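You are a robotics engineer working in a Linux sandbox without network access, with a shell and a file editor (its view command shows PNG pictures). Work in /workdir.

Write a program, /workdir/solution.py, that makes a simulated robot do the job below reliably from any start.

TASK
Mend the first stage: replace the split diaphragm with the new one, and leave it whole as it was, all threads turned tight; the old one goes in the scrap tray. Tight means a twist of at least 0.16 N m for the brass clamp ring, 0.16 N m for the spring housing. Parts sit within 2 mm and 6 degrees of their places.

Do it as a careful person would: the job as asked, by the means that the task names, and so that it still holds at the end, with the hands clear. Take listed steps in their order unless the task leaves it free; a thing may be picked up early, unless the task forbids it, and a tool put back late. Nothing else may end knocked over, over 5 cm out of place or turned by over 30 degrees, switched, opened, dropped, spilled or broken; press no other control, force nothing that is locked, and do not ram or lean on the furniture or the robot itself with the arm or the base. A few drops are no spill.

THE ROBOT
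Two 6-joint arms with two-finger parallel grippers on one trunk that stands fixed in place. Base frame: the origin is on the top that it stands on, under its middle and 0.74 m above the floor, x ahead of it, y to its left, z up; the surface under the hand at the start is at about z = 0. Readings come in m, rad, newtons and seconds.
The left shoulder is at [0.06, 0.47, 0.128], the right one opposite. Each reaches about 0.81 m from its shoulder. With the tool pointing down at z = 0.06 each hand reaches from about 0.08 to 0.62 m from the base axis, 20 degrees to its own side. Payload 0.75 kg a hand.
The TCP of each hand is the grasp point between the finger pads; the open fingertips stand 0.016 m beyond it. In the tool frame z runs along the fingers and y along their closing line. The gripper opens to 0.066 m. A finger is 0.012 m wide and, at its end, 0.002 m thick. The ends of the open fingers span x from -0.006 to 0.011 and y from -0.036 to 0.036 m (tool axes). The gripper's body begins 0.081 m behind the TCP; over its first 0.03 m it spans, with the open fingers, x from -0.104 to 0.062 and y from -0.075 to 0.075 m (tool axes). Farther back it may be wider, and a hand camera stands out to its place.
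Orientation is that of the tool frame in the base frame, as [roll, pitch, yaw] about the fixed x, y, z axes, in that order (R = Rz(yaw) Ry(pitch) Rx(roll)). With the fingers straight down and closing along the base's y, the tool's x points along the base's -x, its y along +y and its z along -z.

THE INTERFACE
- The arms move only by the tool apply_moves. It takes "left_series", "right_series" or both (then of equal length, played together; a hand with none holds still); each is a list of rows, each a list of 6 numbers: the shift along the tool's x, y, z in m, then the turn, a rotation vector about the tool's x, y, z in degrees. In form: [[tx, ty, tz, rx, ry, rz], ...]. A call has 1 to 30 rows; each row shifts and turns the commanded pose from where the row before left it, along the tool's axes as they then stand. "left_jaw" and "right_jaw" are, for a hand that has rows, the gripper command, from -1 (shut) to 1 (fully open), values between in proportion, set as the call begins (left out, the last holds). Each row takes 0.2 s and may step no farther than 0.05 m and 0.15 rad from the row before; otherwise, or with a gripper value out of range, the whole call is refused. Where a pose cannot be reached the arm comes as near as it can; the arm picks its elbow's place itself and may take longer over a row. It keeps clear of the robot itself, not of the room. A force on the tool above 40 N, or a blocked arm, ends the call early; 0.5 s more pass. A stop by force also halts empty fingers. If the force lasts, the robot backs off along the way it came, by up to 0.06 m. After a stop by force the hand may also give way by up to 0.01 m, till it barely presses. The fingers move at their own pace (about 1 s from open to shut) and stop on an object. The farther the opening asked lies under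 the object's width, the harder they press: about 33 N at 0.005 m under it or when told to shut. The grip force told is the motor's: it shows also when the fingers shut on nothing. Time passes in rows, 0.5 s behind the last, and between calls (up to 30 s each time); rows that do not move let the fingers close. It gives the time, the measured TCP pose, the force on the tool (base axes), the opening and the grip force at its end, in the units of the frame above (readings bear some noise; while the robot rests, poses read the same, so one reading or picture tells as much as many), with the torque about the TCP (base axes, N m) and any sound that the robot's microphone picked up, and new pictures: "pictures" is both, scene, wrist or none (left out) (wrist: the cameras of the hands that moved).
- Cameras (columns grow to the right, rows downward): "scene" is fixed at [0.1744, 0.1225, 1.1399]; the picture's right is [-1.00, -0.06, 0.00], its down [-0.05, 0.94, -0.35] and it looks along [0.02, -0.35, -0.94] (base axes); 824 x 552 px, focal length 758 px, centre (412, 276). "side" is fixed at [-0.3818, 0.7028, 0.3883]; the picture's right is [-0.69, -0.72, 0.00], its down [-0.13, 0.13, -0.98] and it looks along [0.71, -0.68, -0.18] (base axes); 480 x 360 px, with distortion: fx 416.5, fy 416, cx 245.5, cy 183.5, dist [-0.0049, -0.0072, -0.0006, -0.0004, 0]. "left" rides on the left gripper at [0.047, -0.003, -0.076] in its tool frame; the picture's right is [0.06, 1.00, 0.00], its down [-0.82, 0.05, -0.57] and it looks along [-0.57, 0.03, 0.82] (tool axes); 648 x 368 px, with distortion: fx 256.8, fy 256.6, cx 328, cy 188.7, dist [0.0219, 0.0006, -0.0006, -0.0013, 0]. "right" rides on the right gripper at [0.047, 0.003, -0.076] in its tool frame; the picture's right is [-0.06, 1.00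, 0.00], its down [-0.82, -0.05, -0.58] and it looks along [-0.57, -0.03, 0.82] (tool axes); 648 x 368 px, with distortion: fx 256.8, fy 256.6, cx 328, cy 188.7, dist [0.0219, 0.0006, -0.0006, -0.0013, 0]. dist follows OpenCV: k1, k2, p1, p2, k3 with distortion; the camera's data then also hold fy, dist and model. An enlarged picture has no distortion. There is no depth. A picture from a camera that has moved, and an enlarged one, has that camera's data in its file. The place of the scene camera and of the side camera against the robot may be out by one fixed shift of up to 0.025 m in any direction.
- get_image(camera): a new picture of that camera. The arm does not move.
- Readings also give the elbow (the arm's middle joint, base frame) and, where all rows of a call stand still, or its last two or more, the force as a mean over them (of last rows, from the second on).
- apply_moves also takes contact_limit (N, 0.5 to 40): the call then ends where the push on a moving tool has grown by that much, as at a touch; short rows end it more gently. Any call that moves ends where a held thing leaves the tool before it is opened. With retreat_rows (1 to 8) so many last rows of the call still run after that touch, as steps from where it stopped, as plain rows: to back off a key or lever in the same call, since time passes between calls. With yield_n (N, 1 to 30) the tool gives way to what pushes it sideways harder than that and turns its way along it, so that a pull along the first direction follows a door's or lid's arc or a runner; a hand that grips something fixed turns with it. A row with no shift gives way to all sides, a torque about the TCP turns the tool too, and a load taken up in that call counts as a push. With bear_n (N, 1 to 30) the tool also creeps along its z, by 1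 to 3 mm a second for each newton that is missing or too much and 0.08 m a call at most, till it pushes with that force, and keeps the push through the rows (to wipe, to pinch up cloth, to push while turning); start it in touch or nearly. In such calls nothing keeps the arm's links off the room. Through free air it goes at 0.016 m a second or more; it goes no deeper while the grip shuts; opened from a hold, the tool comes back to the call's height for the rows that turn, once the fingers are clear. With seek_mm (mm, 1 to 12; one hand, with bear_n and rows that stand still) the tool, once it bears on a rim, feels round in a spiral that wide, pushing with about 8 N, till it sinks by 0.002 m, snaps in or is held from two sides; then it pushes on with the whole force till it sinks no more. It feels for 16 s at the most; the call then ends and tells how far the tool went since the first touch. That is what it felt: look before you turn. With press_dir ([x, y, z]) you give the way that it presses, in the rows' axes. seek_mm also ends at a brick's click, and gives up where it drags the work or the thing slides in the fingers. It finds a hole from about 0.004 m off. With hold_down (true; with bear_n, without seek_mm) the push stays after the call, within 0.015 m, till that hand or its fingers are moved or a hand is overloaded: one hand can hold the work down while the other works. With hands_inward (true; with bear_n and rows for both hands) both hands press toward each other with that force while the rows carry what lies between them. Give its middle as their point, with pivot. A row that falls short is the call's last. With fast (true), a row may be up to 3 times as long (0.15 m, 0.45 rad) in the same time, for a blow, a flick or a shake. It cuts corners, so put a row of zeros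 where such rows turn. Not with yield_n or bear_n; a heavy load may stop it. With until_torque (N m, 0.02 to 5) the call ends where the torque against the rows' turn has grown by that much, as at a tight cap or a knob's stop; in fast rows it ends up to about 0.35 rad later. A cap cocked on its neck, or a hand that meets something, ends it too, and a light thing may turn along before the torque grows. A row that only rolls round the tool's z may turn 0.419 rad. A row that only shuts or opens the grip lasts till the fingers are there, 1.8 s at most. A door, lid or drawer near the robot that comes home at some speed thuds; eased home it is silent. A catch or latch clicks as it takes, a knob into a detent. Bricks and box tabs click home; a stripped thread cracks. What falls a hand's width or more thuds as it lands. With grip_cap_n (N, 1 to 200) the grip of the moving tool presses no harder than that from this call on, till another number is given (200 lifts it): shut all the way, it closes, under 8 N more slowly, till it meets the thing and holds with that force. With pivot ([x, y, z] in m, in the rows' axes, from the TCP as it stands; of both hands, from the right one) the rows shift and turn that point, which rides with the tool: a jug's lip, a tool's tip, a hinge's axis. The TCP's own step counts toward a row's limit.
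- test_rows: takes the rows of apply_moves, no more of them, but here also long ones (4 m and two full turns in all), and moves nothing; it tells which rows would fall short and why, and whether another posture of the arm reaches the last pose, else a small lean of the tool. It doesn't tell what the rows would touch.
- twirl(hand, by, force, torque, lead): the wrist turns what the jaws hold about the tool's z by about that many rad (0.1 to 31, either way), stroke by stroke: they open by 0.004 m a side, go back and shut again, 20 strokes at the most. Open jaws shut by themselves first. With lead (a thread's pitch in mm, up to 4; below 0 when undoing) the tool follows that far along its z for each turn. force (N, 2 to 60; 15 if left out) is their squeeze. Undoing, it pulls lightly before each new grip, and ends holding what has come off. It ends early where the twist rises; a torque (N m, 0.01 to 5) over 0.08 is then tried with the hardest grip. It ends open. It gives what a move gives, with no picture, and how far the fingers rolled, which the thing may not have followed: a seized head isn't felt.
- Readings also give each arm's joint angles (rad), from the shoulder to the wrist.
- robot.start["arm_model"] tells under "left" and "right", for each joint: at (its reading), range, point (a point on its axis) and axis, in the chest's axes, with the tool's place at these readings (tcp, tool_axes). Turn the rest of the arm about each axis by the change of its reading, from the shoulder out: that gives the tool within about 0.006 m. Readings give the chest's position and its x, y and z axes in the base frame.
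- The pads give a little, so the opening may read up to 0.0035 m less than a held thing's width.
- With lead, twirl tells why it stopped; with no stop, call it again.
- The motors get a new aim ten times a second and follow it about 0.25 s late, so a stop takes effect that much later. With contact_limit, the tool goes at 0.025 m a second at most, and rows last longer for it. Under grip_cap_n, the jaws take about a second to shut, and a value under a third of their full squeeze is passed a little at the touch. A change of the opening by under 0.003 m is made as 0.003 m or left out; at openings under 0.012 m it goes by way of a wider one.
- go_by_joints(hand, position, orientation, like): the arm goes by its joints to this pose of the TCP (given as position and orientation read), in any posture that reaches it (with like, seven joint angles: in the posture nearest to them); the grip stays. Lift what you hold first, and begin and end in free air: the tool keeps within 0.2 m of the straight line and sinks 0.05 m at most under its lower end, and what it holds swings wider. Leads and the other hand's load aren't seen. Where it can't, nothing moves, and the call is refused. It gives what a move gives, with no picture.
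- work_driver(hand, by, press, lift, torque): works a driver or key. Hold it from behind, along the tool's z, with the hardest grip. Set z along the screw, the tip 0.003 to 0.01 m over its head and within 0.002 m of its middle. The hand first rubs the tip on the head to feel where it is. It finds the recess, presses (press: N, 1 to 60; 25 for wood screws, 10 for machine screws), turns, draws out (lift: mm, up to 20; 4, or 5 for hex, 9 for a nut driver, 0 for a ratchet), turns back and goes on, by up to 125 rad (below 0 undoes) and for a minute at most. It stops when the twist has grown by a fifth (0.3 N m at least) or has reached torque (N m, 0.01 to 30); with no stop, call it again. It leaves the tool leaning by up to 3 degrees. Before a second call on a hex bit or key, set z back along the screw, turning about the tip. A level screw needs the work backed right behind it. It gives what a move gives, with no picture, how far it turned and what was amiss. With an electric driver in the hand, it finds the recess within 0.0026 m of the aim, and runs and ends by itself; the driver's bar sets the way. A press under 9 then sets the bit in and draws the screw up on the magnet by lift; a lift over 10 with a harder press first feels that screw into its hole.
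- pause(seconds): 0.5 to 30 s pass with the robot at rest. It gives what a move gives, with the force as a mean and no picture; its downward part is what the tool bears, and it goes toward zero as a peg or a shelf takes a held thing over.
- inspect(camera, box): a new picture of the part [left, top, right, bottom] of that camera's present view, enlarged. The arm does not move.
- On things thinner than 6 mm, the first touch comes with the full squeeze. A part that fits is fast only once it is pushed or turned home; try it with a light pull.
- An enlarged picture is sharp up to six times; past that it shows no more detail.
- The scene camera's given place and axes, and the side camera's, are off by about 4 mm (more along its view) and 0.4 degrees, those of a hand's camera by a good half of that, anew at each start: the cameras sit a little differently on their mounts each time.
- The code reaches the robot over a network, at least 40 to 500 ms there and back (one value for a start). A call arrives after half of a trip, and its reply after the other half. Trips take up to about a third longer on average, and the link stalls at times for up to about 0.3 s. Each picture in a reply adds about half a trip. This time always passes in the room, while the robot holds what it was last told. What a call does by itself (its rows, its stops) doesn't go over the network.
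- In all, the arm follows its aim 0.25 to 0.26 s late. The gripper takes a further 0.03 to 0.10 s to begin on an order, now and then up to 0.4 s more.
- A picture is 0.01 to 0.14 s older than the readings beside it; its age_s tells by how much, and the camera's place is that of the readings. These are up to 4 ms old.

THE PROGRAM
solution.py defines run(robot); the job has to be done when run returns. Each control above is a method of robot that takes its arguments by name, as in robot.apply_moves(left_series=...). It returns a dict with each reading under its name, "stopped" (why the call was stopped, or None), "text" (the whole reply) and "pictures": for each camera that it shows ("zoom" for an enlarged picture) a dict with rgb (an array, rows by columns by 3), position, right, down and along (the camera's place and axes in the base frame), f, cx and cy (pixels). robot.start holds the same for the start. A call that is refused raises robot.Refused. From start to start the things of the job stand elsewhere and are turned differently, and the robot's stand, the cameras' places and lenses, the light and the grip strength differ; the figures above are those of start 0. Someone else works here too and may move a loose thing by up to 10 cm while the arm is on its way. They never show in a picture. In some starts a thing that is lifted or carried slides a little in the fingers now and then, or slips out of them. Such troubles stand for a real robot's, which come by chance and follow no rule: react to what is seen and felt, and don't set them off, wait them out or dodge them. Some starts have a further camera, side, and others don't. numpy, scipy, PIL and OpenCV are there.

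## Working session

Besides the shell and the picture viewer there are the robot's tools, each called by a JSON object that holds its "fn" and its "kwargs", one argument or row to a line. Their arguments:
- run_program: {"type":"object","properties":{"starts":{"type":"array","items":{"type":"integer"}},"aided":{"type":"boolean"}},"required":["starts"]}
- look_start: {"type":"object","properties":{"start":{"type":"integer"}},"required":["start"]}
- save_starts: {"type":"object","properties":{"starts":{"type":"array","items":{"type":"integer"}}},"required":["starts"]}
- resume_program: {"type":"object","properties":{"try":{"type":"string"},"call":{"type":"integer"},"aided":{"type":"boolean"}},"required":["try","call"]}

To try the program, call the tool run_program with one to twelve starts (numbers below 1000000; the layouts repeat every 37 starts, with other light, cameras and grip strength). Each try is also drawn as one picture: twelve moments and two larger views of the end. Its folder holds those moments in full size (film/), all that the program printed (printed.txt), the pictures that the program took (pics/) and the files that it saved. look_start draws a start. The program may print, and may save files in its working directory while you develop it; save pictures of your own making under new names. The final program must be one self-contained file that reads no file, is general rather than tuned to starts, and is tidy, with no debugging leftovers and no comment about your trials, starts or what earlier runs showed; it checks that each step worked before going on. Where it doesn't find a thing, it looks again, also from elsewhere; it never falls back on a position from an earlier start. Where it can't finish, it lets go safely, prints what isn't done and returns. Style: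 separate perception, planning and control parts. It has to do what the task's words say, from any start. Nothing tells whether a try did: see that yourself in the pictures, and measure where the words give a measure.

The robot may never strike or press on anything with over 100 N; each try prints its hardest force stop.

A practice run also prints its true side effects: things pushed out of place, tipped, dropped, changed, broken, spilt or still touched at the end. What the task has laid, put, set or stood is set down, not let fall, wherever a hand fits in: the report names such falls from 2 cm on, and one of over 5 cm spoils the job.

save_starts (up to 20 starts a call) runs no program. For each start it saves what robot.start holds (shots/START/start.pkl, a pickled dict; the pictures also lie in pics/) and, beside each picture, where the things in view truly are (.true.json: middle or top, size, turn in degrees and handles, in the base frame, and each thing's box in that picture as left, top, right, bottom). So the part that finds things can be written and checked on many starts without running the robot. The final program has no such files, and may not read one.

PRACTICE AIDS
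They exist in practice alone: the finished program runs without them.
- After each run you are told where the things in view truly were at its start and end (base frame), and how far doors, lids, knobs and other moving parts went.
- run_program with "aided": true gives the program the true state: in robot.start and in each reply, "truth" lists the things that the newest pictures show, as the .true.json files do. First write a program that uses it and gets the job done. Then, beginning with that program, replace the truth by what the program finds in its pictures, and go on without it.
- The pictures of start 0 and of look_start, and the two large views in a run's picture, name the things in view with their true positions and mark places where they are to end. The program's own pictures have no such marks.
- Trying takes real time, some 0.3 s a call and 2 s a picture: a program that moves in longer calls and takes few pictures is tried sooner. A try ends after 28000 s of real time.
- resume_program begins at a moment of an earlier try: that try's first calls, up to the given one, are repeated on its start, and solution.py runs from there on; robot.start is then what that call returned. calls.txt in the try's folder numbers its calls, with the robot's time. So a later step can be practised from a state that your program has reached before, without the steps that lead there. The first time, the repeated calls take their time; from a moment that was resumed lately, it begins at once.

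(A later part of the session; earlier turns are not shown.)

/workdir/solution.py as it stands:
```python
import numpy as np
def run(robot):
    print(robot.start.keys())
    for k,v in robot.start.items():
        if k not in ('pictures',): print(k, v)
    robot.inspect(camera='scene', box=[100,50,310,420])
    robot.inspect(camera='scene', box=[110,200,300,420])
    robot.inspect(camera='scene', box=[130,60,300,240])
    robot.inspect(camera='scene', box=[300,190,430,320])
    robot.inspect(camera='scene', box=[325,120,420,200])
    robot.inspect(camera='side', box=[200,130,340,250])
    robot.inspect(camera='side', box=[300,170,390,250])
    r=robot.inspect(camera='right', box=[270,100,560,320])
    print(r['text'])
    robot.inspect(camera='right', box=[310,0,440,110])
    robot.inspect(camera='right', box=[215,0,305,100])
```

View /workdir/runs/001_start0/pics/002_zoom.png

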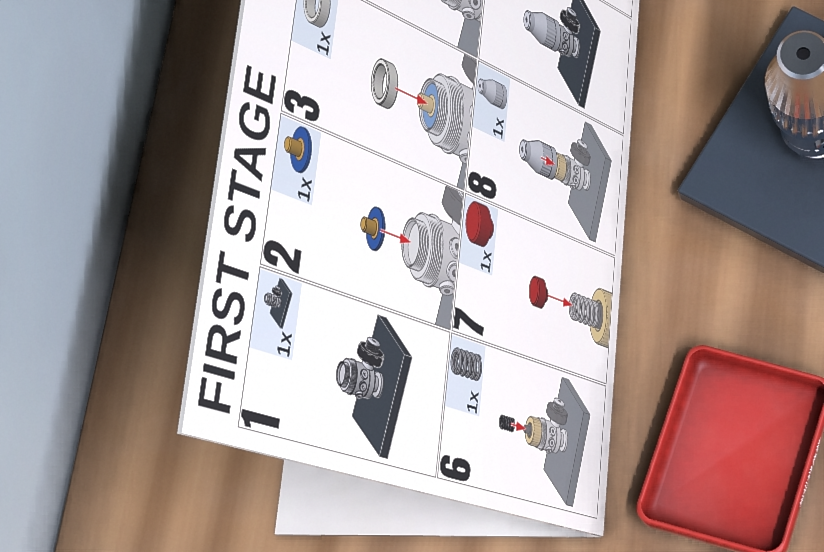

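View /workdir/runs/001_start0/pics/003_zoom.png

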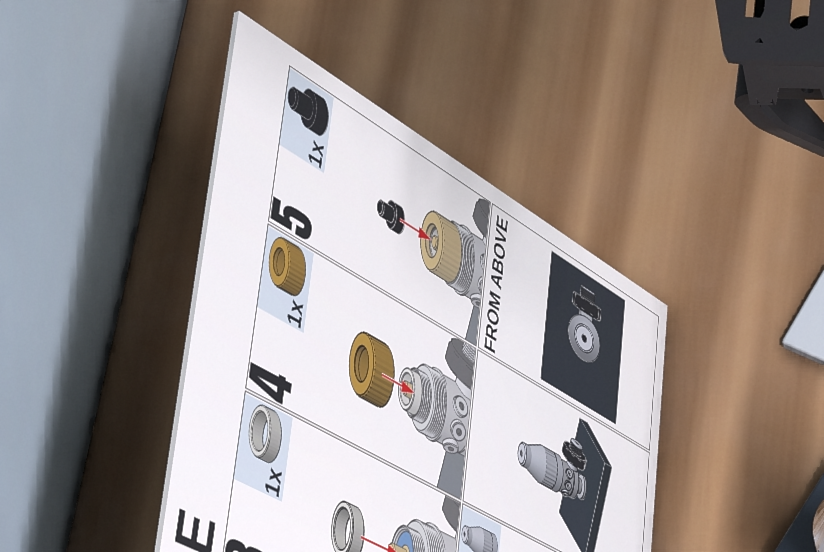

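View /workdir/runs/001_start0/pics/004_zoom.png

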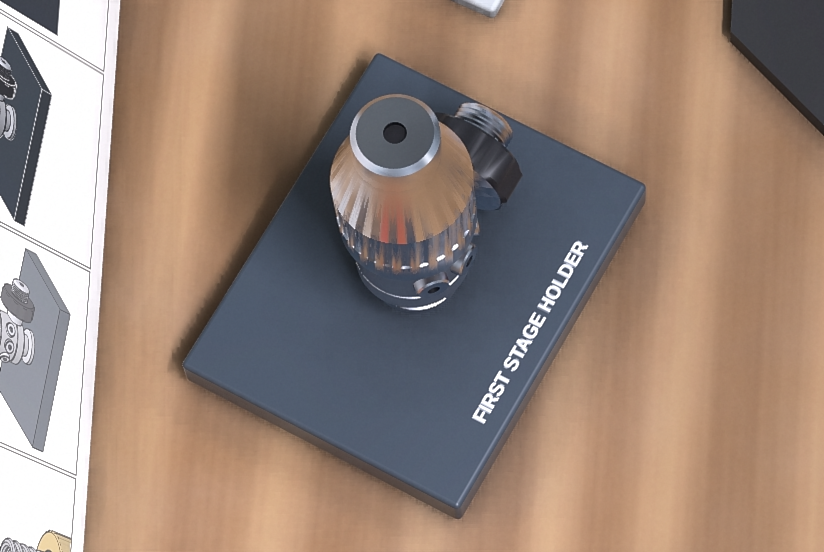

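View /workdir/runs/001_start0/pics/007_zoom.png

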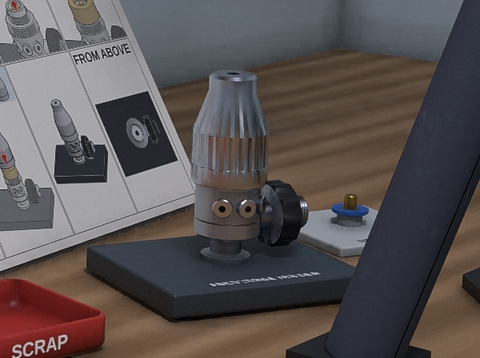

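View /workdir/runs/001_start0/pics/010_zoom.png

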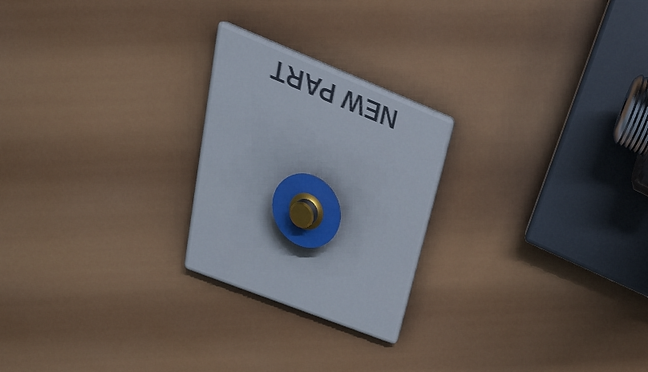

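View /workdir/runs/001_start0/film.png

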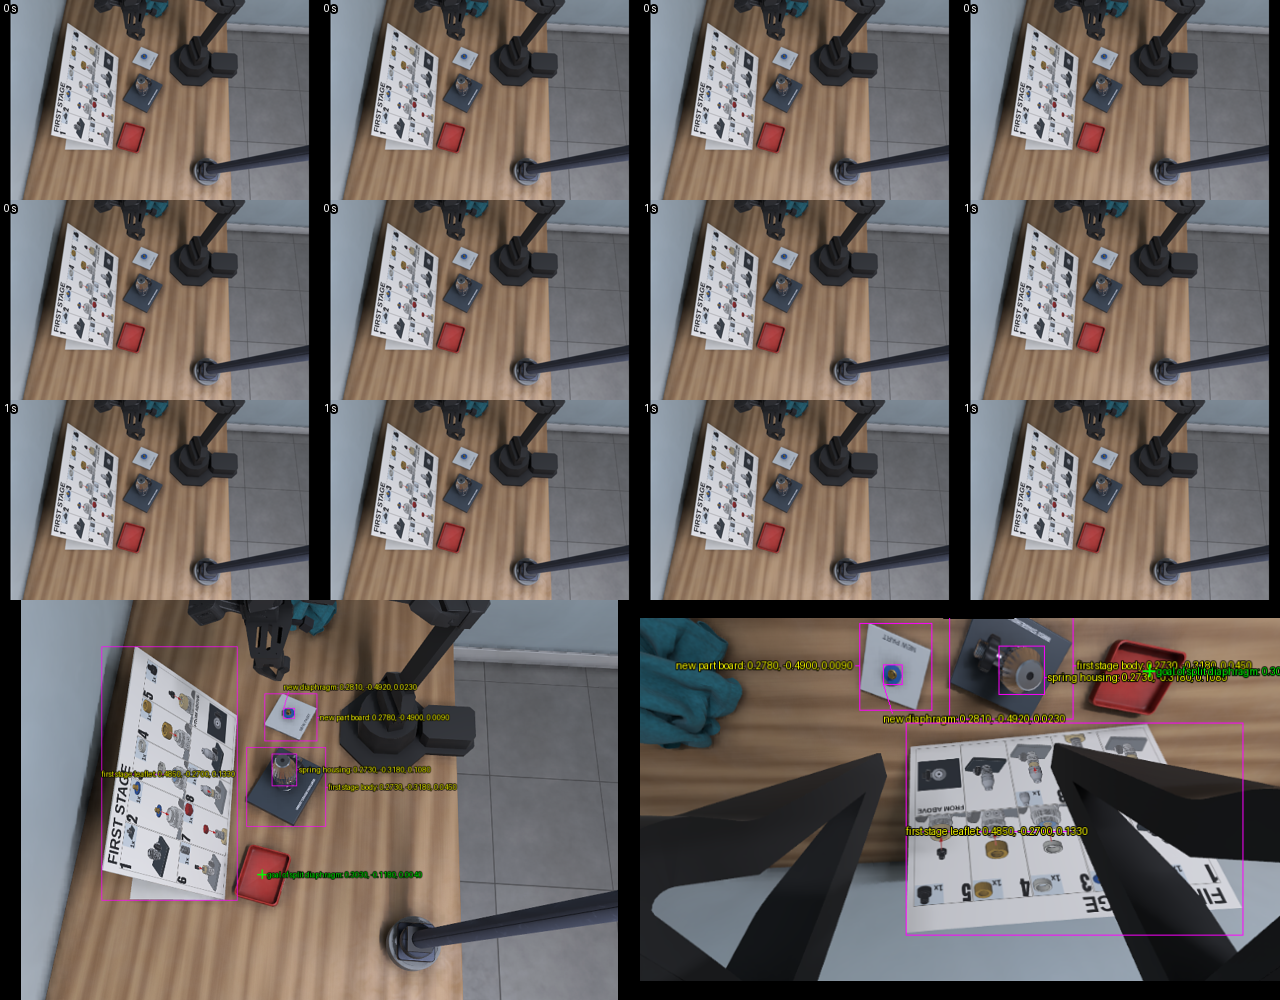

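```bash
cd /workdir; cat > mont.py <<'EOF'
import sys, cv2, numpy as np
def montage(files, out, cols=4, w=480, labels=None):
    ims=[]
    for i,f in enumerate(files):
        im=cv2.imread(f) if isinstance(f,str) else f
        if im is None: im=np.zeros((300,480,3),np.uint8)
        h=int(im.shape[0]*w/im.shape[1]); im=cv2.resize(im,(w,h),interpolation=cv2.INTER_AREA)
        lab = labels[i] if labels else (f.split('/')[-1][:-4] if isinstance(f,str) else str(i))
        cv2.putText(im,str(lab),(3,14),0,0.45,(0,255,255),1)
        ims.append(im)
    H=max(i.shape[0] for i in ims)
    rows=(len(ims)+cols-1)//cols
    M=np.zeros((rows*H,cols*w,3),np.uint8)
    for i,im in enumerate(ims):
        M[(i//cols)*H:(i//cols)*H+im.shape[0],(i%cols)*w:(i%cols+1)*w]=im
    cv2.imwrite(out,M)
if __name__=='__main__':
    montage(sys.argv[4:],sys.argv[1],int(sys.argv[2]),int(sys.argv[3]))
EOF
python3 - <<'EOF'
from mont import *
import pickle, json
montage([f'shots/{i}/pics/000_scene.png' for i in range(20)],'pics/m.png',4,480,list(range(20)))
np.set_printoptions(precision=3,suppress=True)
for i in range(20):
    s=pickle.load(open(f'shots/{i}/start.pkl','rb'))
    T={}
    import glob
    for f in glob.glob(f'shots/{i}/pics/*.true.json'):
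        for t in json.load(open(f))['things']: T[t['name']]=t
    print(i, list(s['pictures']), 'R',s['right_position'],'L',s['left_position'], 'sh',s['arm_model']['right']['point'][1], s['chest position'])
    print('   ', '; '.join(f"{k}:{t.get('centre',t.get('top'))}{t.get('size') if k in ('first stage body','spring housing','new diaphragm') else ''} {t.get('yaw')}" for k,t in T.items()))
EOF
```

```text
0 ['scene', 'right', 'left', 'side'] R [0.2764, -0.3983, 0.3702] L [0.3004, 0.4699, 0.3259] sh [0.06, -0.47, 0.0] [0.0001, 0.0001, 0.1279]
    first stage body:[0.273, -0.318, 0.045][0.144, 0.116, 0.09] -115.0; new diaphragm:[0.281, -0.492, 0.023][0.026, 0.026, 0.013] -112.0; spring housing:[0.273, -0.318, 0.108][0.048, 0.048, 0.071] -115.0; reducer scrap:[0.303, -0.118, 0.004] -102.0; orange towel:[0.248, 0.31, 0.019] None; first stage leaflet:[0.485, -0.27, 0.133] -87.0; new part board:[0.278, -0.49, 0.009] -112.0
1 ['scene', 'right', 'left', 'side'] R [0.2846, -0.3063, 0.3558] L [0.3002, 0.4703, 0.326] sh [0.06, -0.47, 0.0] [-0.0001, -0.0001, 0.1281]
    first stage body:[0.291, -0.348, 0.045][0.144, 0.116, 0.09] -81.0; new diaphragm:[0.314, -0.532, 0.023][0.026, 0.026, 0.013] -89.0; spring housing:[0.291, -0.348, 0.108][0.048, 0.048, 0.071] -81.0; reducer scrap:[0.319, -0.114, 0.004] -79.0; first stage leaflet:[0.508, -0.288, 0.133] -93.0; orange towel:[0.247, 0.31, 0.019] None; scrap tray:[0.319, -0.114, 0.011] -79.0; new part board:[0.31, -0.532, 0.009] -89.0
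2 ['scene', 'right', 'left', 'side'] R [0.2695, -0.3208, 0.3649] L [0.3005, 0.4704, 0.326] sh [0.06, -0.47, 0.0] [0.0002, 0.0, 0.1279]
    first stage body:[0.275, -0.31, 0.045][0.144, 0.116, 0.09] -82.0; new diaphragm:[0.299, -0.526, 0.023][0.026, 0.026, 0.013] -57.0; spring housing:[0.275, -0.31, 0.108][0.048, 0.048, 0.071] -82.0; reducer scrap:[0.311, -0.133, 0.004] -91.0; orange towel:[0.248, 0.31, 0.019] None; first stage leaflet:[0.505, -0.304, 0.133] -98.0; scrap tray:[0.311, -0.133, 0.011] -91.0; new part board:[0.296, -0.528, 0.009] -57.0
3 ['scene', 'right', 'left', 'side'] R [0.3045, -0.3511, 0.3387] L [0.3001, 0.4699, 0.326] sh [0.06, -0.47, 0.0] [-0.0, 0.0001, 0.1279]
    first stage body:[0.285, -0.335, 0.045][0.144, 0.116, 0.09] -83.0; new diaphragm:[0.308, -0.487, 0.023][0.026, 0.026, 0.013] -81.0; spring housing:[0.285, -0.335, 0.108][0.048, 0.048, 0.071] -83.0; reducer scrap:[0.309, -0.126, 0.004] -87.0; first stage leaflet:[0.506, -0.318, 0.133] -85.0; orange towel:[0.247, 0.31, 0.019] None; new part board:[0.304, -0.487, 0.009] -81.0; scrap tray:[0.309, -0.126, 0.011] -87.0
4 ['scene', 'right', 'left', 'side'] R [0.2739, -0.4021, 0.3311] L [0.3002, 0.4705, 0.326] sh [0.06, -0.47, 0.0] [0.0002, -0.0002, 0.1281]
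    first stage body:[0.268, -0.306, 0.045][0.144, 0.116, 0.09] -88.0; new diaphragm:[0.317, -0.534, 0.023][0.026, 0.026, 0.013] -112.0; spring housing:[0.268, -0.306, 0.108][0.048, 0.048, 0.071] -88.0; reducer scrap:[0.315, -0.132, 0.004] -84.0; first stage leaflet:[0.512, -0.342, 0.133] -83.0; orange towel:[0.247, 0.31, 0.019] None; new part board:[0.313, -0.533, 0.009] -112.0; scrap tray:[0.315, -0.132, 0.011] -84.0
5 ['scene', 'right', 'left', 'side'] R [0.308, -0.4522, 0.3487] L [0.3003, 0.47, 0.326] sh [0.06, -0.47, 0.0] [0.0002, 0.0002, 0.1278]
    first stage body:[0.283, -0.334, 0.045][0.144, 0.116, 0.09] -102.0; new diaphragm:[0.271, -0.535, 0.023][0.026, 0.026, 0.013] -109.0; spring housing:[0.283, -0.334, 0.108][0.048, 0.048, 0.071] -102.0; reducer scrap:[0.32, -0.135, 0.004] -82.0; first stage leaflet:[0.493, -0.335, 0.133] -91.0; orange towel:[0.247, 0.31, 0.019] None; new part board:[0.268, -0.534, 0.009] -109.0
6 ['scene', 'right', 'left', 'side'] R [0.3072, -0.3311, 0.3211] L [0.3003, 0.4701, 0.3171] sh [0.06, -0.47, 0.0] [0.0001, 0.0001, 0.1282]
    first stage body:[0.278, -0.3, 0.045][0.144, 0.116, 0.09] -110.0; new diaphragm:[0.309, -0.493, 0.023][0.026, 0.026, 0.013] -101.0; spring housing:[0.278, -0.3, 0.108][0.048, 0.048, 0.071] -110.0; reducer scrap:[0.303, -0.123, 0.004] -87.0; first stage leaflet:[0.502, -0.268, 0.133] -95.0; orange towel:[0.248, 0.31, 0.019] None; new part board:[0.305, -0.492, 0.009] -101.0; scrap tray:[0.303, -0.123, 0.011] -87.0
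7 ['scene', 'right', 'left', 'side'] R [0.2896, -0.3023, 0.2832] L [0.397, 0.4695, 0.2791] sh [0.06, -0.47, 0.0] [0.0001, 0.0001, 0.128]
    first stage body:[0.273, -0.298, 0.045][0.144, 0.116, 0.09] -99.0; new diaphragm:[0.295, -0.514, 0.023][0.026, 0.026, 0.013] -59.0; spring housing:[0.273, -0.298, 0.108][0.048, 0.048, 0.071] -99.0; reducer scrap:[0.31, -0.14, 0.004] -90.0; first stage leaflet:[0.483, -0.297, 0.133] -95.0; scrap tray:[0.31, -0.14, 0.011] -90.0; orange towel:[0.248, 0.31, 0.019] None; new part board:[0.292, -0.516, 0.009] -59.0
8 ['scene', 'right', 'left', 'side'] R [0.3446, -0.3845, 0.2889] L [0.3971, 0.4709, 0.2845] sh [0.06, -0.47, 0.0] [0.0002, -0.0001, 0.1281]
    first stage body:[0.273, -0.301, 0.045][0.144, 0.116, 0.09] -79.0; new diaphragm:[0.278, -0.485, 0.023][0.026, 0.026, 0.013] -119.0; spring housing:[0.273, -0.301, 0.108][0.048, 0.048, 0.071] -79.0; reducer scrap:[0.308, -0.132, 0.004] -97.0; first stage leaflet:[0.495, -0.293, 0.133] -85.0; new part board:[0.275, -0.483, 0.009] -119.0; orange towel:[0.247, 0.31, 0.019] None; scrap tray:[0.308, -0.132, 0.011] -97.0
9 ['scene', 'right', 'left', 'side'] R [0.4042, -0.4243, 0.2531] L [0.3958, 0.4693, 0.2491] sh [0.06, -0.47, 0.0] [0.0001, -0.0001, 0.128]
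    first stage body:[0.283, -0.315, 0.045][0.144, 0.116, 0.09] -127.0; new diaphragm:[0.312, -0.487, 0.023][0.026, 0.026, 0.013] -98.0; spring housing:[0.283, -0.315, 0.108][0.048, 0.048, 0.071] -127.0; reducer scrap:[0.332, -0.103, 0.004] -80.0; first stage leaflet:[0.503, -0.316, 0.133] -91.0; new part board:[0.308, -0.487, 0.009] -98.0; orange towel:[0.248, 0.31, 0.019] None; scrap tray:[0.332, -0.103, 0.011] -80.0
10 ['scene', 'right', 'left', 'side'] R [0.335, -0.4777, 0.3456] L [0.3, 0.4703, 0.3267] sh [0.06, -0.47, 0.0] [0.0001, 0.0, 0.128]
    first stage body:[0.279, -0.309, 0.045][0.144, 0.116, 0.09] -96.0; new diaphragm:[0.285, -0.506, 0.023][0.026, 0.026, 0.013] -102.0; spring housing:[0.279, -0.309, 0.108][0.048, 0.048, 0.071] -96.0; reducer scrap:[0.306, -0.134, 0.004] -91.0; new part board:[0.281, -0.505, 0.009] -102.0; orange towel:[0.247, 0.31, 0.019] None; first stage leaflet:[0.472, -0.287, 0.133] -91.0
11 ['scene', 'right', 'left', 'side'] R [0.3053, -0.4144, 0.3559] L [0.3001, 0.4697, 0.3263] sh [0.06, -0.47, 0.0] [-0.0001, -0.0001, 0.128]
    first stage body:[0.265, -0.334, 0.045][0.144, 0.116, 0.09] -99.0; new diaphragm:[0.295, -0.504, 0.023][0.026, 0.026, 0.013] -87.0; spring housing:[0.265, -0.334, 0.108][0.048, 0.048, 0.071] -99.0; reducer scrap:[0.304, -0.104, 0.004] -90.0; first stage leaflet:[0.479, -0.359, 0.133] -88.0; orange towel:[0.247, 0.31, 0.019] None; new part board:[0.291, -0.504, 0.009] -87.0
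12 ['scene', 'right', 'left', 'side'] R [0.2401, -0.3425, 0.3723] L [0.3001, 0.4699, 0.3258] sh [0.06, -0.47, 0.0] [-0.0, 0.0001, 0.128]
    first stage body:[0.271, -0.309, 0.045][0.144, 0.116, 0.09] -69.0; new diaphragm:[0.304, -0.534, 0.023][0.026, 0.026, 0.013] -108.0; spring housing:[0.271, -0.309, 0.108][0.048, 0.048, 0.071] -69.0; reducer scrap:[0.306, -0.128, 0.004] -91.0; orange towel:[0.247, 0.31, 0.019] None; first stage leaflet:[0.48, -0.306, 0.133] -89.0; new part board:[0.3, -0.532, 0.009] -108.0; scrap tray:[0.306, -0.128, 0.011] -91.0
13 ['scene', 'right', 'left', 'side'] R [0.3061, -0.3349, 0.2936] L [0.3965, 0.4706, 0.2894] sh [0.06, -0.47, 0.0] [0.0, 0.0001, 0.1279]
    first stage body:[0.269, -0.35, 0.045][0.144, 0.116, 0.09] -92.0; new diaphragm:[0.268, -0.508, 0.023][0.026, 0.026, 0.013] -81.0; spring housing:[0.269, -0.35, 0.108][0.048, 0.048, 0.071] -92.0; reducer scrap:[0.307, -0.1, 0.004] -86.0; first stage leaflet:[0.479, -0.38, 0.133] -93.0; new part board:[0.264, -0.508, 0.009] -81.0; orange towel:[0.247, 0.31, 0.019] None; scrap tray:[0.307, -0.1, 0.011] -86.0
14 ['scene', 'right', 'left', 'side'] R [0.2739, -0.3166, 0.3706] L [0.3003, 0.4697, 0.3262] sh [0.06, -0.47, 0.0] [0.0001, 0.0001, 0.1279]
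    first stage body:[0.284, -0.302, 0.045][0.144, 0.116, 0.09] -73.0; new diaphragm:[0.261, -0.534, 0.023][0.026, 0.026, 0.013] -73.0; spring housing:[0.284, -0.302, 0.108][0.048, 0.048, 0.071] -73.0; reducer scrap:[0.32, -0.143, 0.004] -86.0; orange towel:[0.248, 0.31, 0.019] None; first stage leaflet:[0.503, -0.332, 0.133] -90.0; scrap tray:[0.32, -0.143, 0.011] -86.0; new part board:[0.257, -0.535, 0.009] -73.0
15 ['scene', 'right', 'left', 'side'] R [0.2789, -0.3464, 0.2883] L [0.3965, 0.4696, 0.283] sh [0.06, -0.47, 0.0] [0.0002, 0.0, 0.1281]
    first stage body:[0.289, -0.328, 0.045][0.144, 0.116, 0.09] -80.0; new diaphragm:[0.249, -0.497, 0.023][0.026, 0.026, 0.013] -67.0; spring housing:[0.289, -0.328, 0.108][0.048, 0.048, 0.071] -80.0; reducer scrap:[0.35, -0.103, 0.004] -92.0; first stage leaflet:[0.499, -0.407, 0.133] -83.0; new part board:[0.245, -0.498, 0.009] -67.0; orange towel:[0.247, 0.31, 0.019] None; scrap tray:[0.35, -0.103, 0.011] -92.0
16 ['scene', 'right', 'left', 'side'] R [0.3106, -0.3709, 0.3318] L [0.3002, 0.4706, 0.3262] sh [0.06, -0.47, 0.0] [-0.0, -0.0001, 0.1281]
    first stage body:[0.28, -0.314, 0.045][0.144, 0.116, 0.09] -106.0; new diaphragm:[0.281, -0.512, 0.023][0.026, 0.026, 0.013] -100.0; spring housing:[0.28, -0.314, 0.108][0.048, 0.048, 0.071] -106.0; reducer scrap:[0.301, -0.146, 0.004] -84.0; first stage leaflet:[0.493, -0.325, 0.133] -97.0; orange towel:[0.247, 0.31, 0.019] None; new part board:[0.277, -0.511, 0.009] -100.0; scrap tray:[0.301, -0.146, 0.011] -84.0
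17 ['scene', 'right', 'left', 'side'] R [0.2359, -0.346, 0.3736] L [0.3, 0.4697, 0.3259] sh [0.06, -0.47, 0.0] [0.0001, 0.0001, 0.1281]
    first stage body:[0.264, -0.313, 0.045][0.144, 0.116, 0.09] -109.0; new diaphragm:[0.264, -0.519, 0.023][0.026, 0.026, 0.013] -115.0; spring housing:[0.264, -0.313, 0.108][0.048, 0.048, 0.071] -109.0; reducer scrap:[0.308, -0.137, 0.004] -93.0; orange towel:[0.247, 0.31, 0.019] None; first stage leaflet:[0.484, -0.398, 0.133] -87.0; new part board:[0.261, -0.517, 0.009] -115.0; scrap tray:[0.308, -0.137, 0.011] -93.0
18 ['scene', 'right', 'left', 'side'] R [0.3305, -0.3544, 0.2535] L [0.3961, 0.4697, 0.2477] sh [0.06, -0.47, 0.0] [-0.0001, -0.0001, 0.128]
    first stage body:[0.283, -0.325, 0.045][0.144, 0.116, 0.09] -92.0; new diaphragm:[0.289, -0.505, 0.023][0.026, 0.026, 0.013] -66.0; spring housing:[0.283, -0.325, 0.108][0.048, 0.048, 0.071] -92.0; reducer scrap:[0.313, -0.112, 0.004] -77.0; first stage leaflet:[0.501, -0.308, 0.133] -85.0; new part board:[0.285, -0.507, 0.009] -66.0; orange towel:[0.248, 0.31, 0.019] None; scrap tray:[0.313, -0.112, 0.011] -77.0
19 ['scene', 'right', 'left', 'side'] R [0.2809, -0.3492, 0.3105] L [0.3966, 0.4704, 0.3053] sh [0.06, -0.47, 0.0] [-0.0, -0.0, 0.1278]
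    first stage body:[0.28, -0.325, 0.045][0.144, 0.116, 0.09] -81.0; new diaphragm:[0.284, -0.515, 0.023][0.026, 0.026, 0.013] -93.0; spring housing:[0.28, -0.325, 0.108][0.048, 0.048, 0.071] -81.0; reducer scrap:[0.311, -0.146, 0.004] -85.0; first stage leaflet:[0.485, -0.339, 0.133] -89.0; new part board:[0.28, -0.515, 0.009] -93.0; orange towel:[0.247, 0.31, 0.019] None; scrap tray:[0.311, -0.146, 0.011] -85.0
```

View /workdir/pics/m.png

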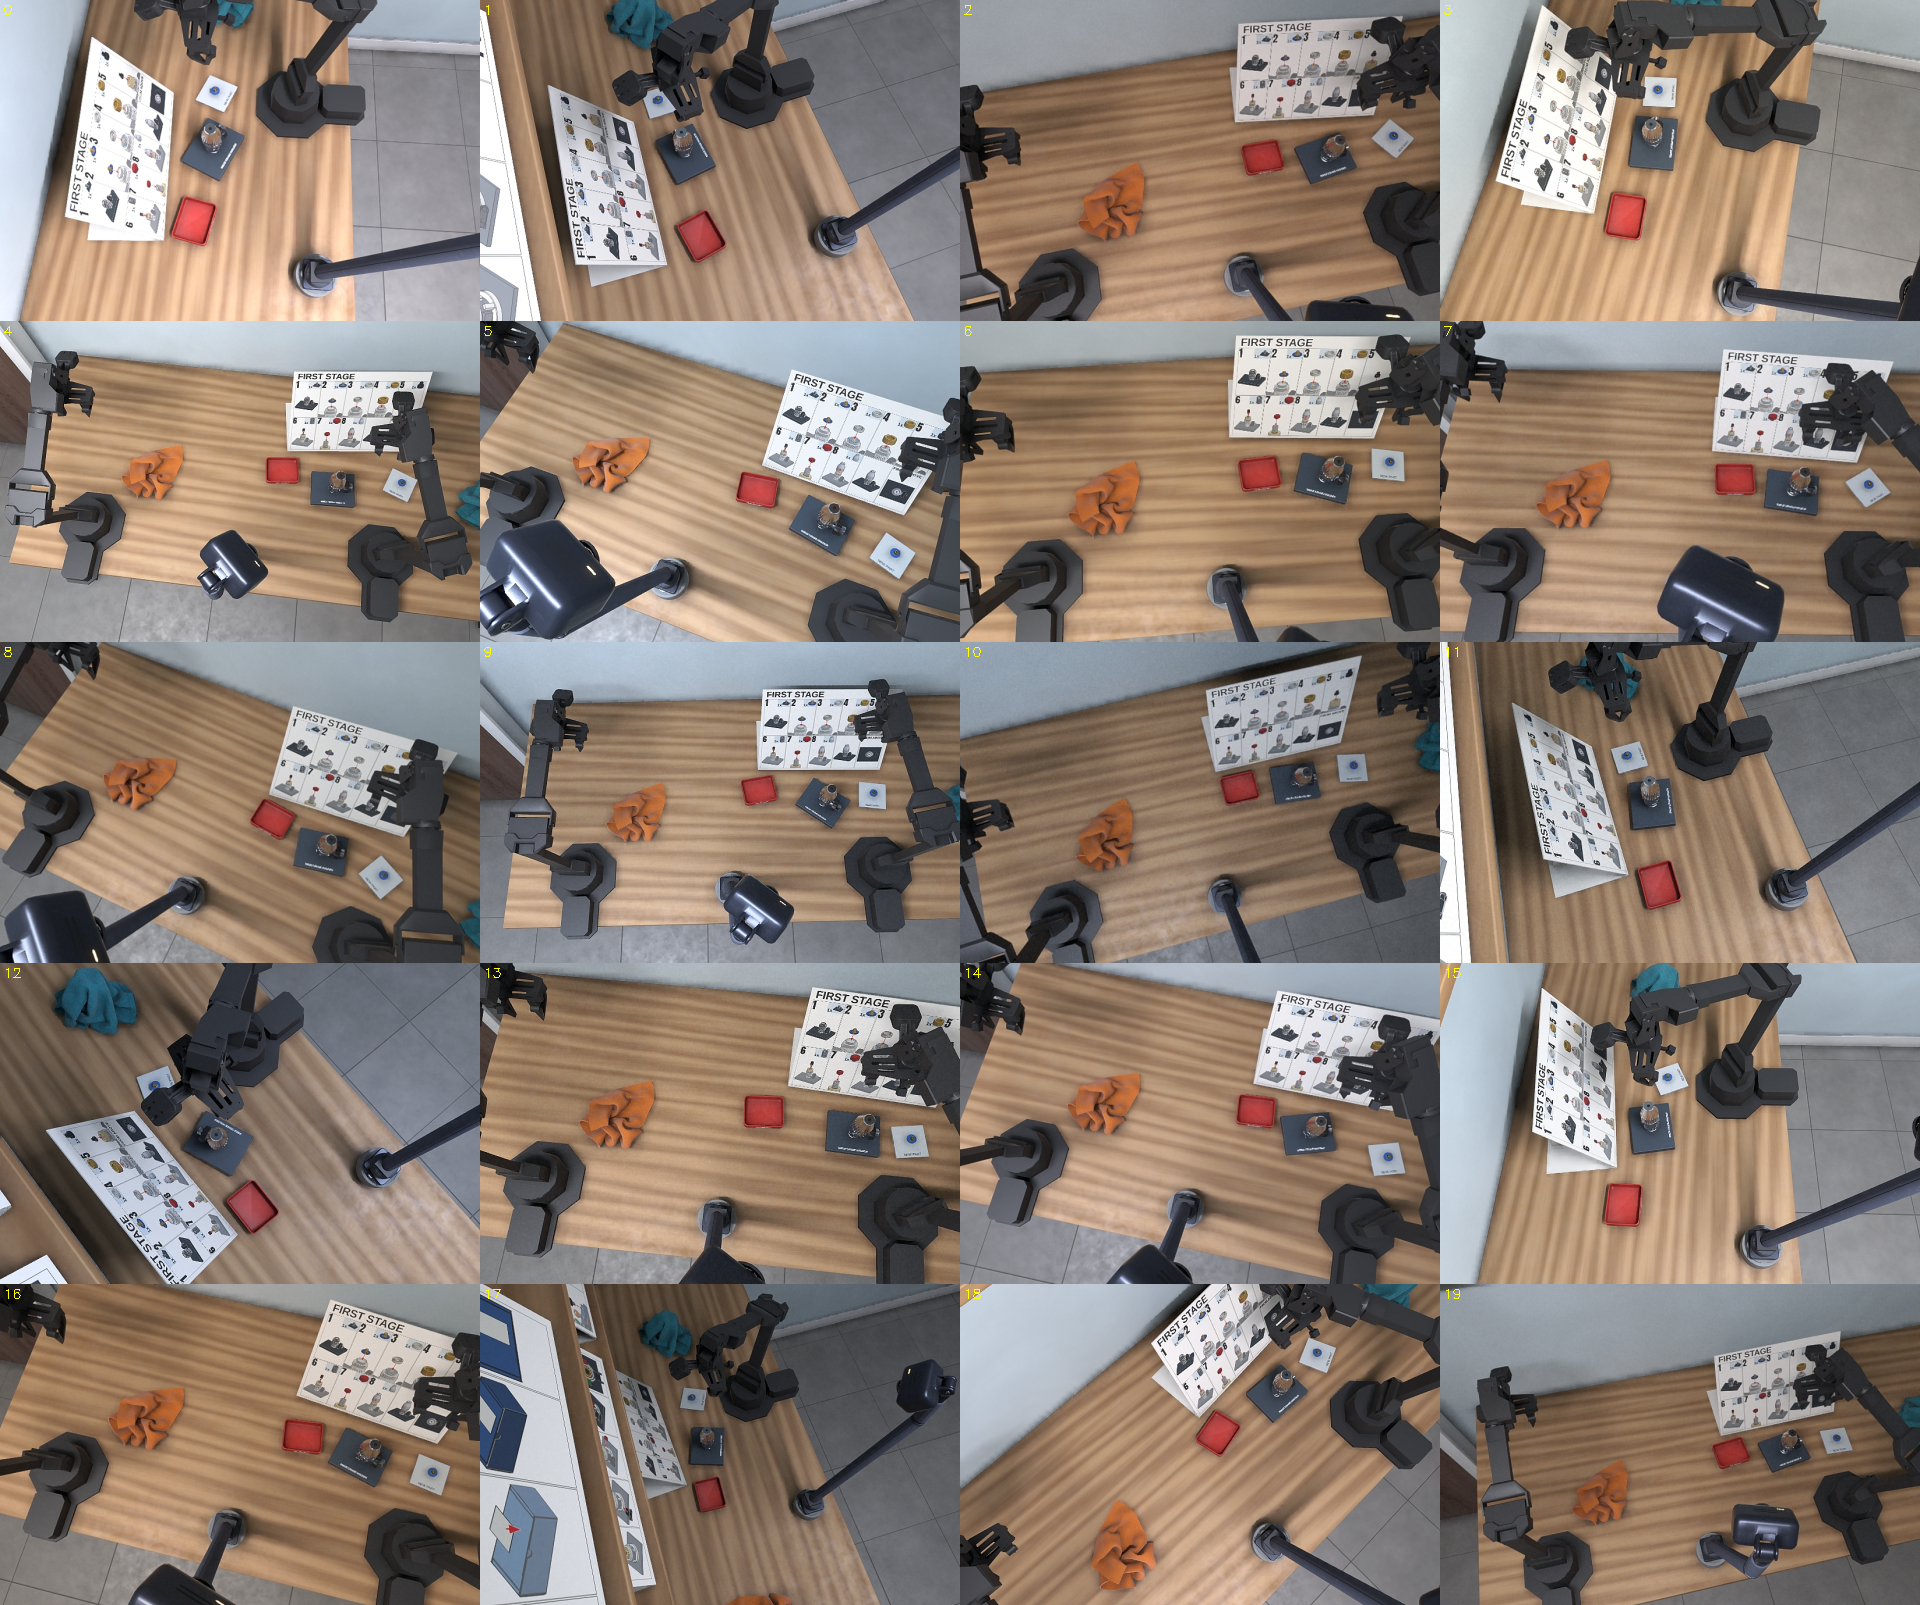

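```bash
cd /workdir; cat > devlib.py <<'EOF'
import numpy as np, pickle, cv2
from scipy.spatial.transform import Rotation as Rot
np.set_printoptions(precision=4, suppress=True, linewidth=160)
DOWN = np.diag([-1.0, 1.0, -1.0])
def rz(a): return Rot.from_rotvec([0,0,a]).as_matrix()
def ry(a): return Rot.from_rotvec([0,a,0]).as_matrix()
def rx(a): return Rot.from_rotvec([a,0,0]).as_matrix()
class Log:
    def __init__(self, robot):
        self._r=robot; self.start=robot.start; self.Refused=robot.Refused; self.log=[('start',{},self._strip(robot.start))]; self.last=robot.start; self.n=0
    def _strip(self,r):
        d={k:v for k,v in r.items() if k!='pictures'}
        d['pictures']={c:{k:v for k,v in p.items() if k!='rgb'} for c,p in (r.get('pictures') or {}).items()}
        return d
    def __getattr__(self,name):
        f=getattr(self._r,name)
        def g(**k):
            r=f(**k); self.n+=1
            self.log.append((name,k,self._strip(r)))
            if 'right_position' in r: self.last=r
            return r
        return g
    def save(self): pickle.dump(self.log,open('log.pkl','wb'))
class Arm:
    def __init__(s,robot,hand):
        s.r=robot; s.h=hand; s.p,s.R=s.pose(); 
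    def pose(s):
        l=s.r.last
        return np.array(l[s.h+'_position']), Rot.from_euler('xyz',l[s.h+'_orientation']).as_matrix()
    def rows(s,p,R,step=0.03,rstep=0.12,n=None):
        rv=Rot.from_matrix(s.R.T@R).as_rotvec()
        n=n or max(1,int(np.ceil(max(np.linalg.norm(p-s.p)/step,np.linalg.norm(rv)/rstep))))
        out=[];Rc=s.R.copy()
        for i in range(n):
            out.append([float(x) for x in np.r_[Rc.T@(p-s.p)/n,np.degrees(rv/n)]]); Rc=Rc@Rot.from_rotvec(rv/n).as_matrix()
        return out
    def go(s,p,R=None,jaw=None,step=0.03,n=None,still=0,quiet=False,**k):
        p=np.array(p,float); R=s.R if R is None else R
        rows=s.rows(p,R,step,n=n)+[[0.0]*6]*still
        if jaw is not None: k[s.h+'_jaw']=jaw
        while rows:
            r=s.r.apply_moves(**{s.h+'_series':rows[:30]},**k); rows=rows[30:]
        s.p,s.R=p,R
        if not quiet: s.show('go',r)
        return r
    def show(s,tag,r):
        p,R=s.pose(); h=s.h
        print(f"#{s.r.n} {tag} t={r['time_s']} p={p} err_mm={(p-s.p)*1e3} rerr={np.degrees(Rot.from_matrix(R@s.R.T).as_rotvec()).round(2)} F={r[h+'_contact_force']} T={r[h+'_torque']} w={r[h+'_gripper_width']} g={r[h+'_grasp_force']} stop={r['stopped']}")
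def extra(r):
    return ' | '.join(l for l in r['text'].split('\n') if not l.startswith(('left_','right_','chest','time_s')))
def truth(r,names=None):
    return {t['name']:t for t in r.get('truth',[]) if names is None or t['name'] in names}
def run(robot):
    r=Log(robot)
    try: main(r)
    finally: r.save()
EOF
cat > e1.py <<'EOF'
def main(r):
    a=Arm(r,'right')
    a.go([0.27,-0.32,0.30],DOWN,pictures='wrist')
    a.go(a.p); a.go(a.p,still=3)
    a.go([0.273,-0.318,0.22],DOWN,pictures='wrist')
    a.go([0.273,-0.318,0.18],DOWN,pictures='wrist')
    r.inspect(camera='right',box=[244,20,412,150])
    for d in [(1,0,0)]*5+[(-1,0,0)]*5+[(0,1,0)]*5+[(0,-1,0)]*5+[(0,0,1)]*5+[(0,0,-1)]*5:
        a.go(a.p+np.array(d)*0.001)
    a.go([0.27,-0.27,0.25],ry(-0.6)@DOWN,pictures='wrist')
    for b in ([130,0,330,130],[330,0,530,130],[250,100,400,220]):
        r.inspect(camera='right',box=b)
    b=Arm(r,'left')
    R=rz(-1.35)@ry(-1.2)@DOWN
    print(extra(r.test_rows(left_series=b.rows(np.array([0.25,0.1,0.2]),R))))
    b.go([0.25,0.1,0.2],R,pictures='both')
    b.go([0.25,-0.05,0.14],R,pictures='both')
EOF
cat devlib.py e1.py > solution.py
```

```text
(no output)
```

{"fn": "run_program", "kwargs": {
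  "starts": [0],
  "aided": true
}}

```text
start 0: the program ran to its end; ended at 37 s after 43 calls; force stops 0; side effects: none; picture: runs/003_start0/film.png
truly, at the start (base frame, m): first stage body middle [0.273, -0.318, 0.045], turned -115.0 degrees; new diaphragm middle [0.281, -0.492, 0.023], turned -112.0 degrees; spring housing middle [0.273, -0.318, 0.108], turned -115.0 degrees; reducer scrap top [0.303, -0.118, 0.004], turned -102.0 degrees; orange towel middle [0.248, 0.31, 0.019], its own corners [[0.218, 0.262, 0.003], [0.162, 0.346, 0.003], [0.197, 0.359, 0.04], [0.371, 0.225, 0.003]], 36% lying open; first stage leaflet middle [0.485, -0.27, 0.133], turned -87.0 degrees; new part board middle [0.278, -0.49, 0.009], turned -112.0 degrees
truly, at the end (base frame, m): first stage body middle [0.273, -0.318, 0.045], turned -115.0 degrees; new diaphragm middle [0.281, -0.492, 0.023], turned -112.0 degrees; spring housing middle [0.273, -0.318, 0.108], turned -115.0 degrees; reducer scrap top [0.303, -0.118, 0.004], turned -102.0 degrees; scrap tray middle [0.303, -0.118, 0.011], turned -102.0 degrees; first stage leaflet middle [0.485, -0.27, 0.133], turned -87.0 degrees; new part board middle [0.278, -0.49, 0.009], turned -112.0 degrees; orange towel middle [0.248, 0.31, 0.019], its own corners [[0.218, 0.262, 0.003], [0.162, 0.346, 0.003], [0.197, 0.359, 0.04], [0.371, 0.225, 0.003]], 36% lying open
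97] err_mm=[ 0.1  0.9 -0.3] rerr=[-0.32  0.17  0.21] F=[0.0, 1.3, 1.0] T=[-0.09, 0.14, 0.01] w=0.0661 g=0.0 stop=None
#25 go t=20.8 p=[ 0.2734 -0.3156  0.1796] err_mm=[ 0.4  1.4 -0.4] rerr=[-0.32  0.17  0.21] F=[1.7, 2.5, 1.8] T=[-0.08, 0.1, -0.04] w=0.0661 g=0.0 stop=None
#26 go t=21.6 p=[ 0.2737 -0.3162  0.1794] err_mm=[ 0.7  1.8 -0.6] rerr=[-0.32  0.17  0.21] F=[4.2, 4.1, 1.6] T=[0.08, -0.11, -0.03] w=0.0661 g=0.1 stop=None
#27 go t=22.4 p=[ 0.2736 -0.3163  0.1793] err_mm=[ 0.6  1.7 -1.7] rerr=[-0.32  0.17  0.21] F=[3.6, 2.2, 1.9] T=[0.04, -0.06, -0.04] w=0.0661 g=0.1 stop=None
#28 go t=23.2 p=[ 0.2732 -0.3168  0.1792] err_mm=[ 0.2  1.2 -2.8] rerr=[-0.38  0.4   0.21] F=[1.3, 1.7, -1.7] T=[0.16, -0.25, -0.01] w=0.0661 g=0.1 stop=None
#29 go t=24.0 p=[ 0.2731 -0.3177  0.1795] err_mm=[ 0.1  0.3 -3.5] rerr=[-0.49  0.51  0.21] F=[0.2, 1.0, -3.9] T=[0.18, -0.23, -0.02] w=0.0661 g=0.1 stop=None
#30 go t=24.7 p=[ 0.2731 -0.3178  0.1796] err_mm=[ 0.1  0.2 -4.4] rerr=[-0.49  0.51  0.21] F=[-0.4, 1.0, -2.5] T=[0.14, -0.22, -0.05] w=0.0661 g=0.0 stop=None
#31 go t=25.5 p=[ 0.2726 -0.3182  0.1798] err_mm=[-0.4 -0.2 -5.2] rerr=[-0.61  0.69  0.21] F=[-1.6, -0.2, -3.6] T=[0.15, -0.27, -0.01] w=0.0661 g=0.2 stop=None
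#32 go t=26.3 p=[ 0.2727 -0.3181  0.1801] err_mm=[-0.3 -0.1 -3.9] rerr=[-0.61  0.57  0.21] F=[-1.3, -1.1, -4.0] T=[0.02, -0.07, -0.02] w=0.0661 g=0.0 stop=None
#33 go t=27.1 p=[ 0.2729 -0.3182  0.1802] err_mm=[-0.1 -0.2 -2.8] rerr=[-0.49  0.57  0.21] F=[0.9, 1.8, -2.6] T=[-0.07, 0.09, -0.01] w=0.0661 g=0.1 stop=None
#34 go t=27.9 p=[ 0.2729 -0.3182  0.1803] err_mm=[-0.1 -0.2 -1.7] rerr=[-0.49  0.57  0.21] F=[2.0, 1.8, 1.9] T=[-0.16, 0.24, 0.01] w=0.0661 g=0.0 stop=None
#35 go t=28.7 p=[ 0.2733 -0.3177  0.18  ] err_mm=[ 0.3  0.3 -1. ] rerr=[-0.38  0.51  0.21] F=[2.6, 3.5, 3.0] T=[-0.17, 0.24, -0.01] w=0.0661 g=0.2 stop=None
#36 go t=29.4 p=[ 0.2738 -0.3174  0.1799] err_mm=[ 0.8  0.6 -0.1] rerr=[-0.32  0.29  0.21] F=[3.8, 4.0, 3.9] T=[-0.21, 0.23, 0.0] w=0.0661 g=0.1 stop=None
#37 go t=31.0 p=[ 0.2703 -0.2686  0.2466] err_mm=[ 0.3  1.4 -3.4] rerr=[-0.65  0.46  0.06] F=[3.7, 5.4, 2.6] T=[0.17, -0.01, 0.14] w=0.0661 g=0.1 stop=None
every row is in reach
#42 go t=35.1 p=[0.2534 0.1027 0.1996] err_mm=[ 3.4  2.7 -0.4] rerr=[ 0.81 -1.16  0.33] F=[-1.5, 1.0, 2.4] T=[0.14, -0.06, 0.19] w=0.0661 g=0.0 stop=None
#43 go t=37.0 p=[ 0.253  -0.0459  0.1342] err_mm=[ 3.   4.1 -5.8] rerr=[ 0.99 -0.52 -0.08] F=[-1.6, 9.2, 0.6] T=[-0.27, -0.01, -0.19] w=0.0661 g=0.1 stop=None
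```

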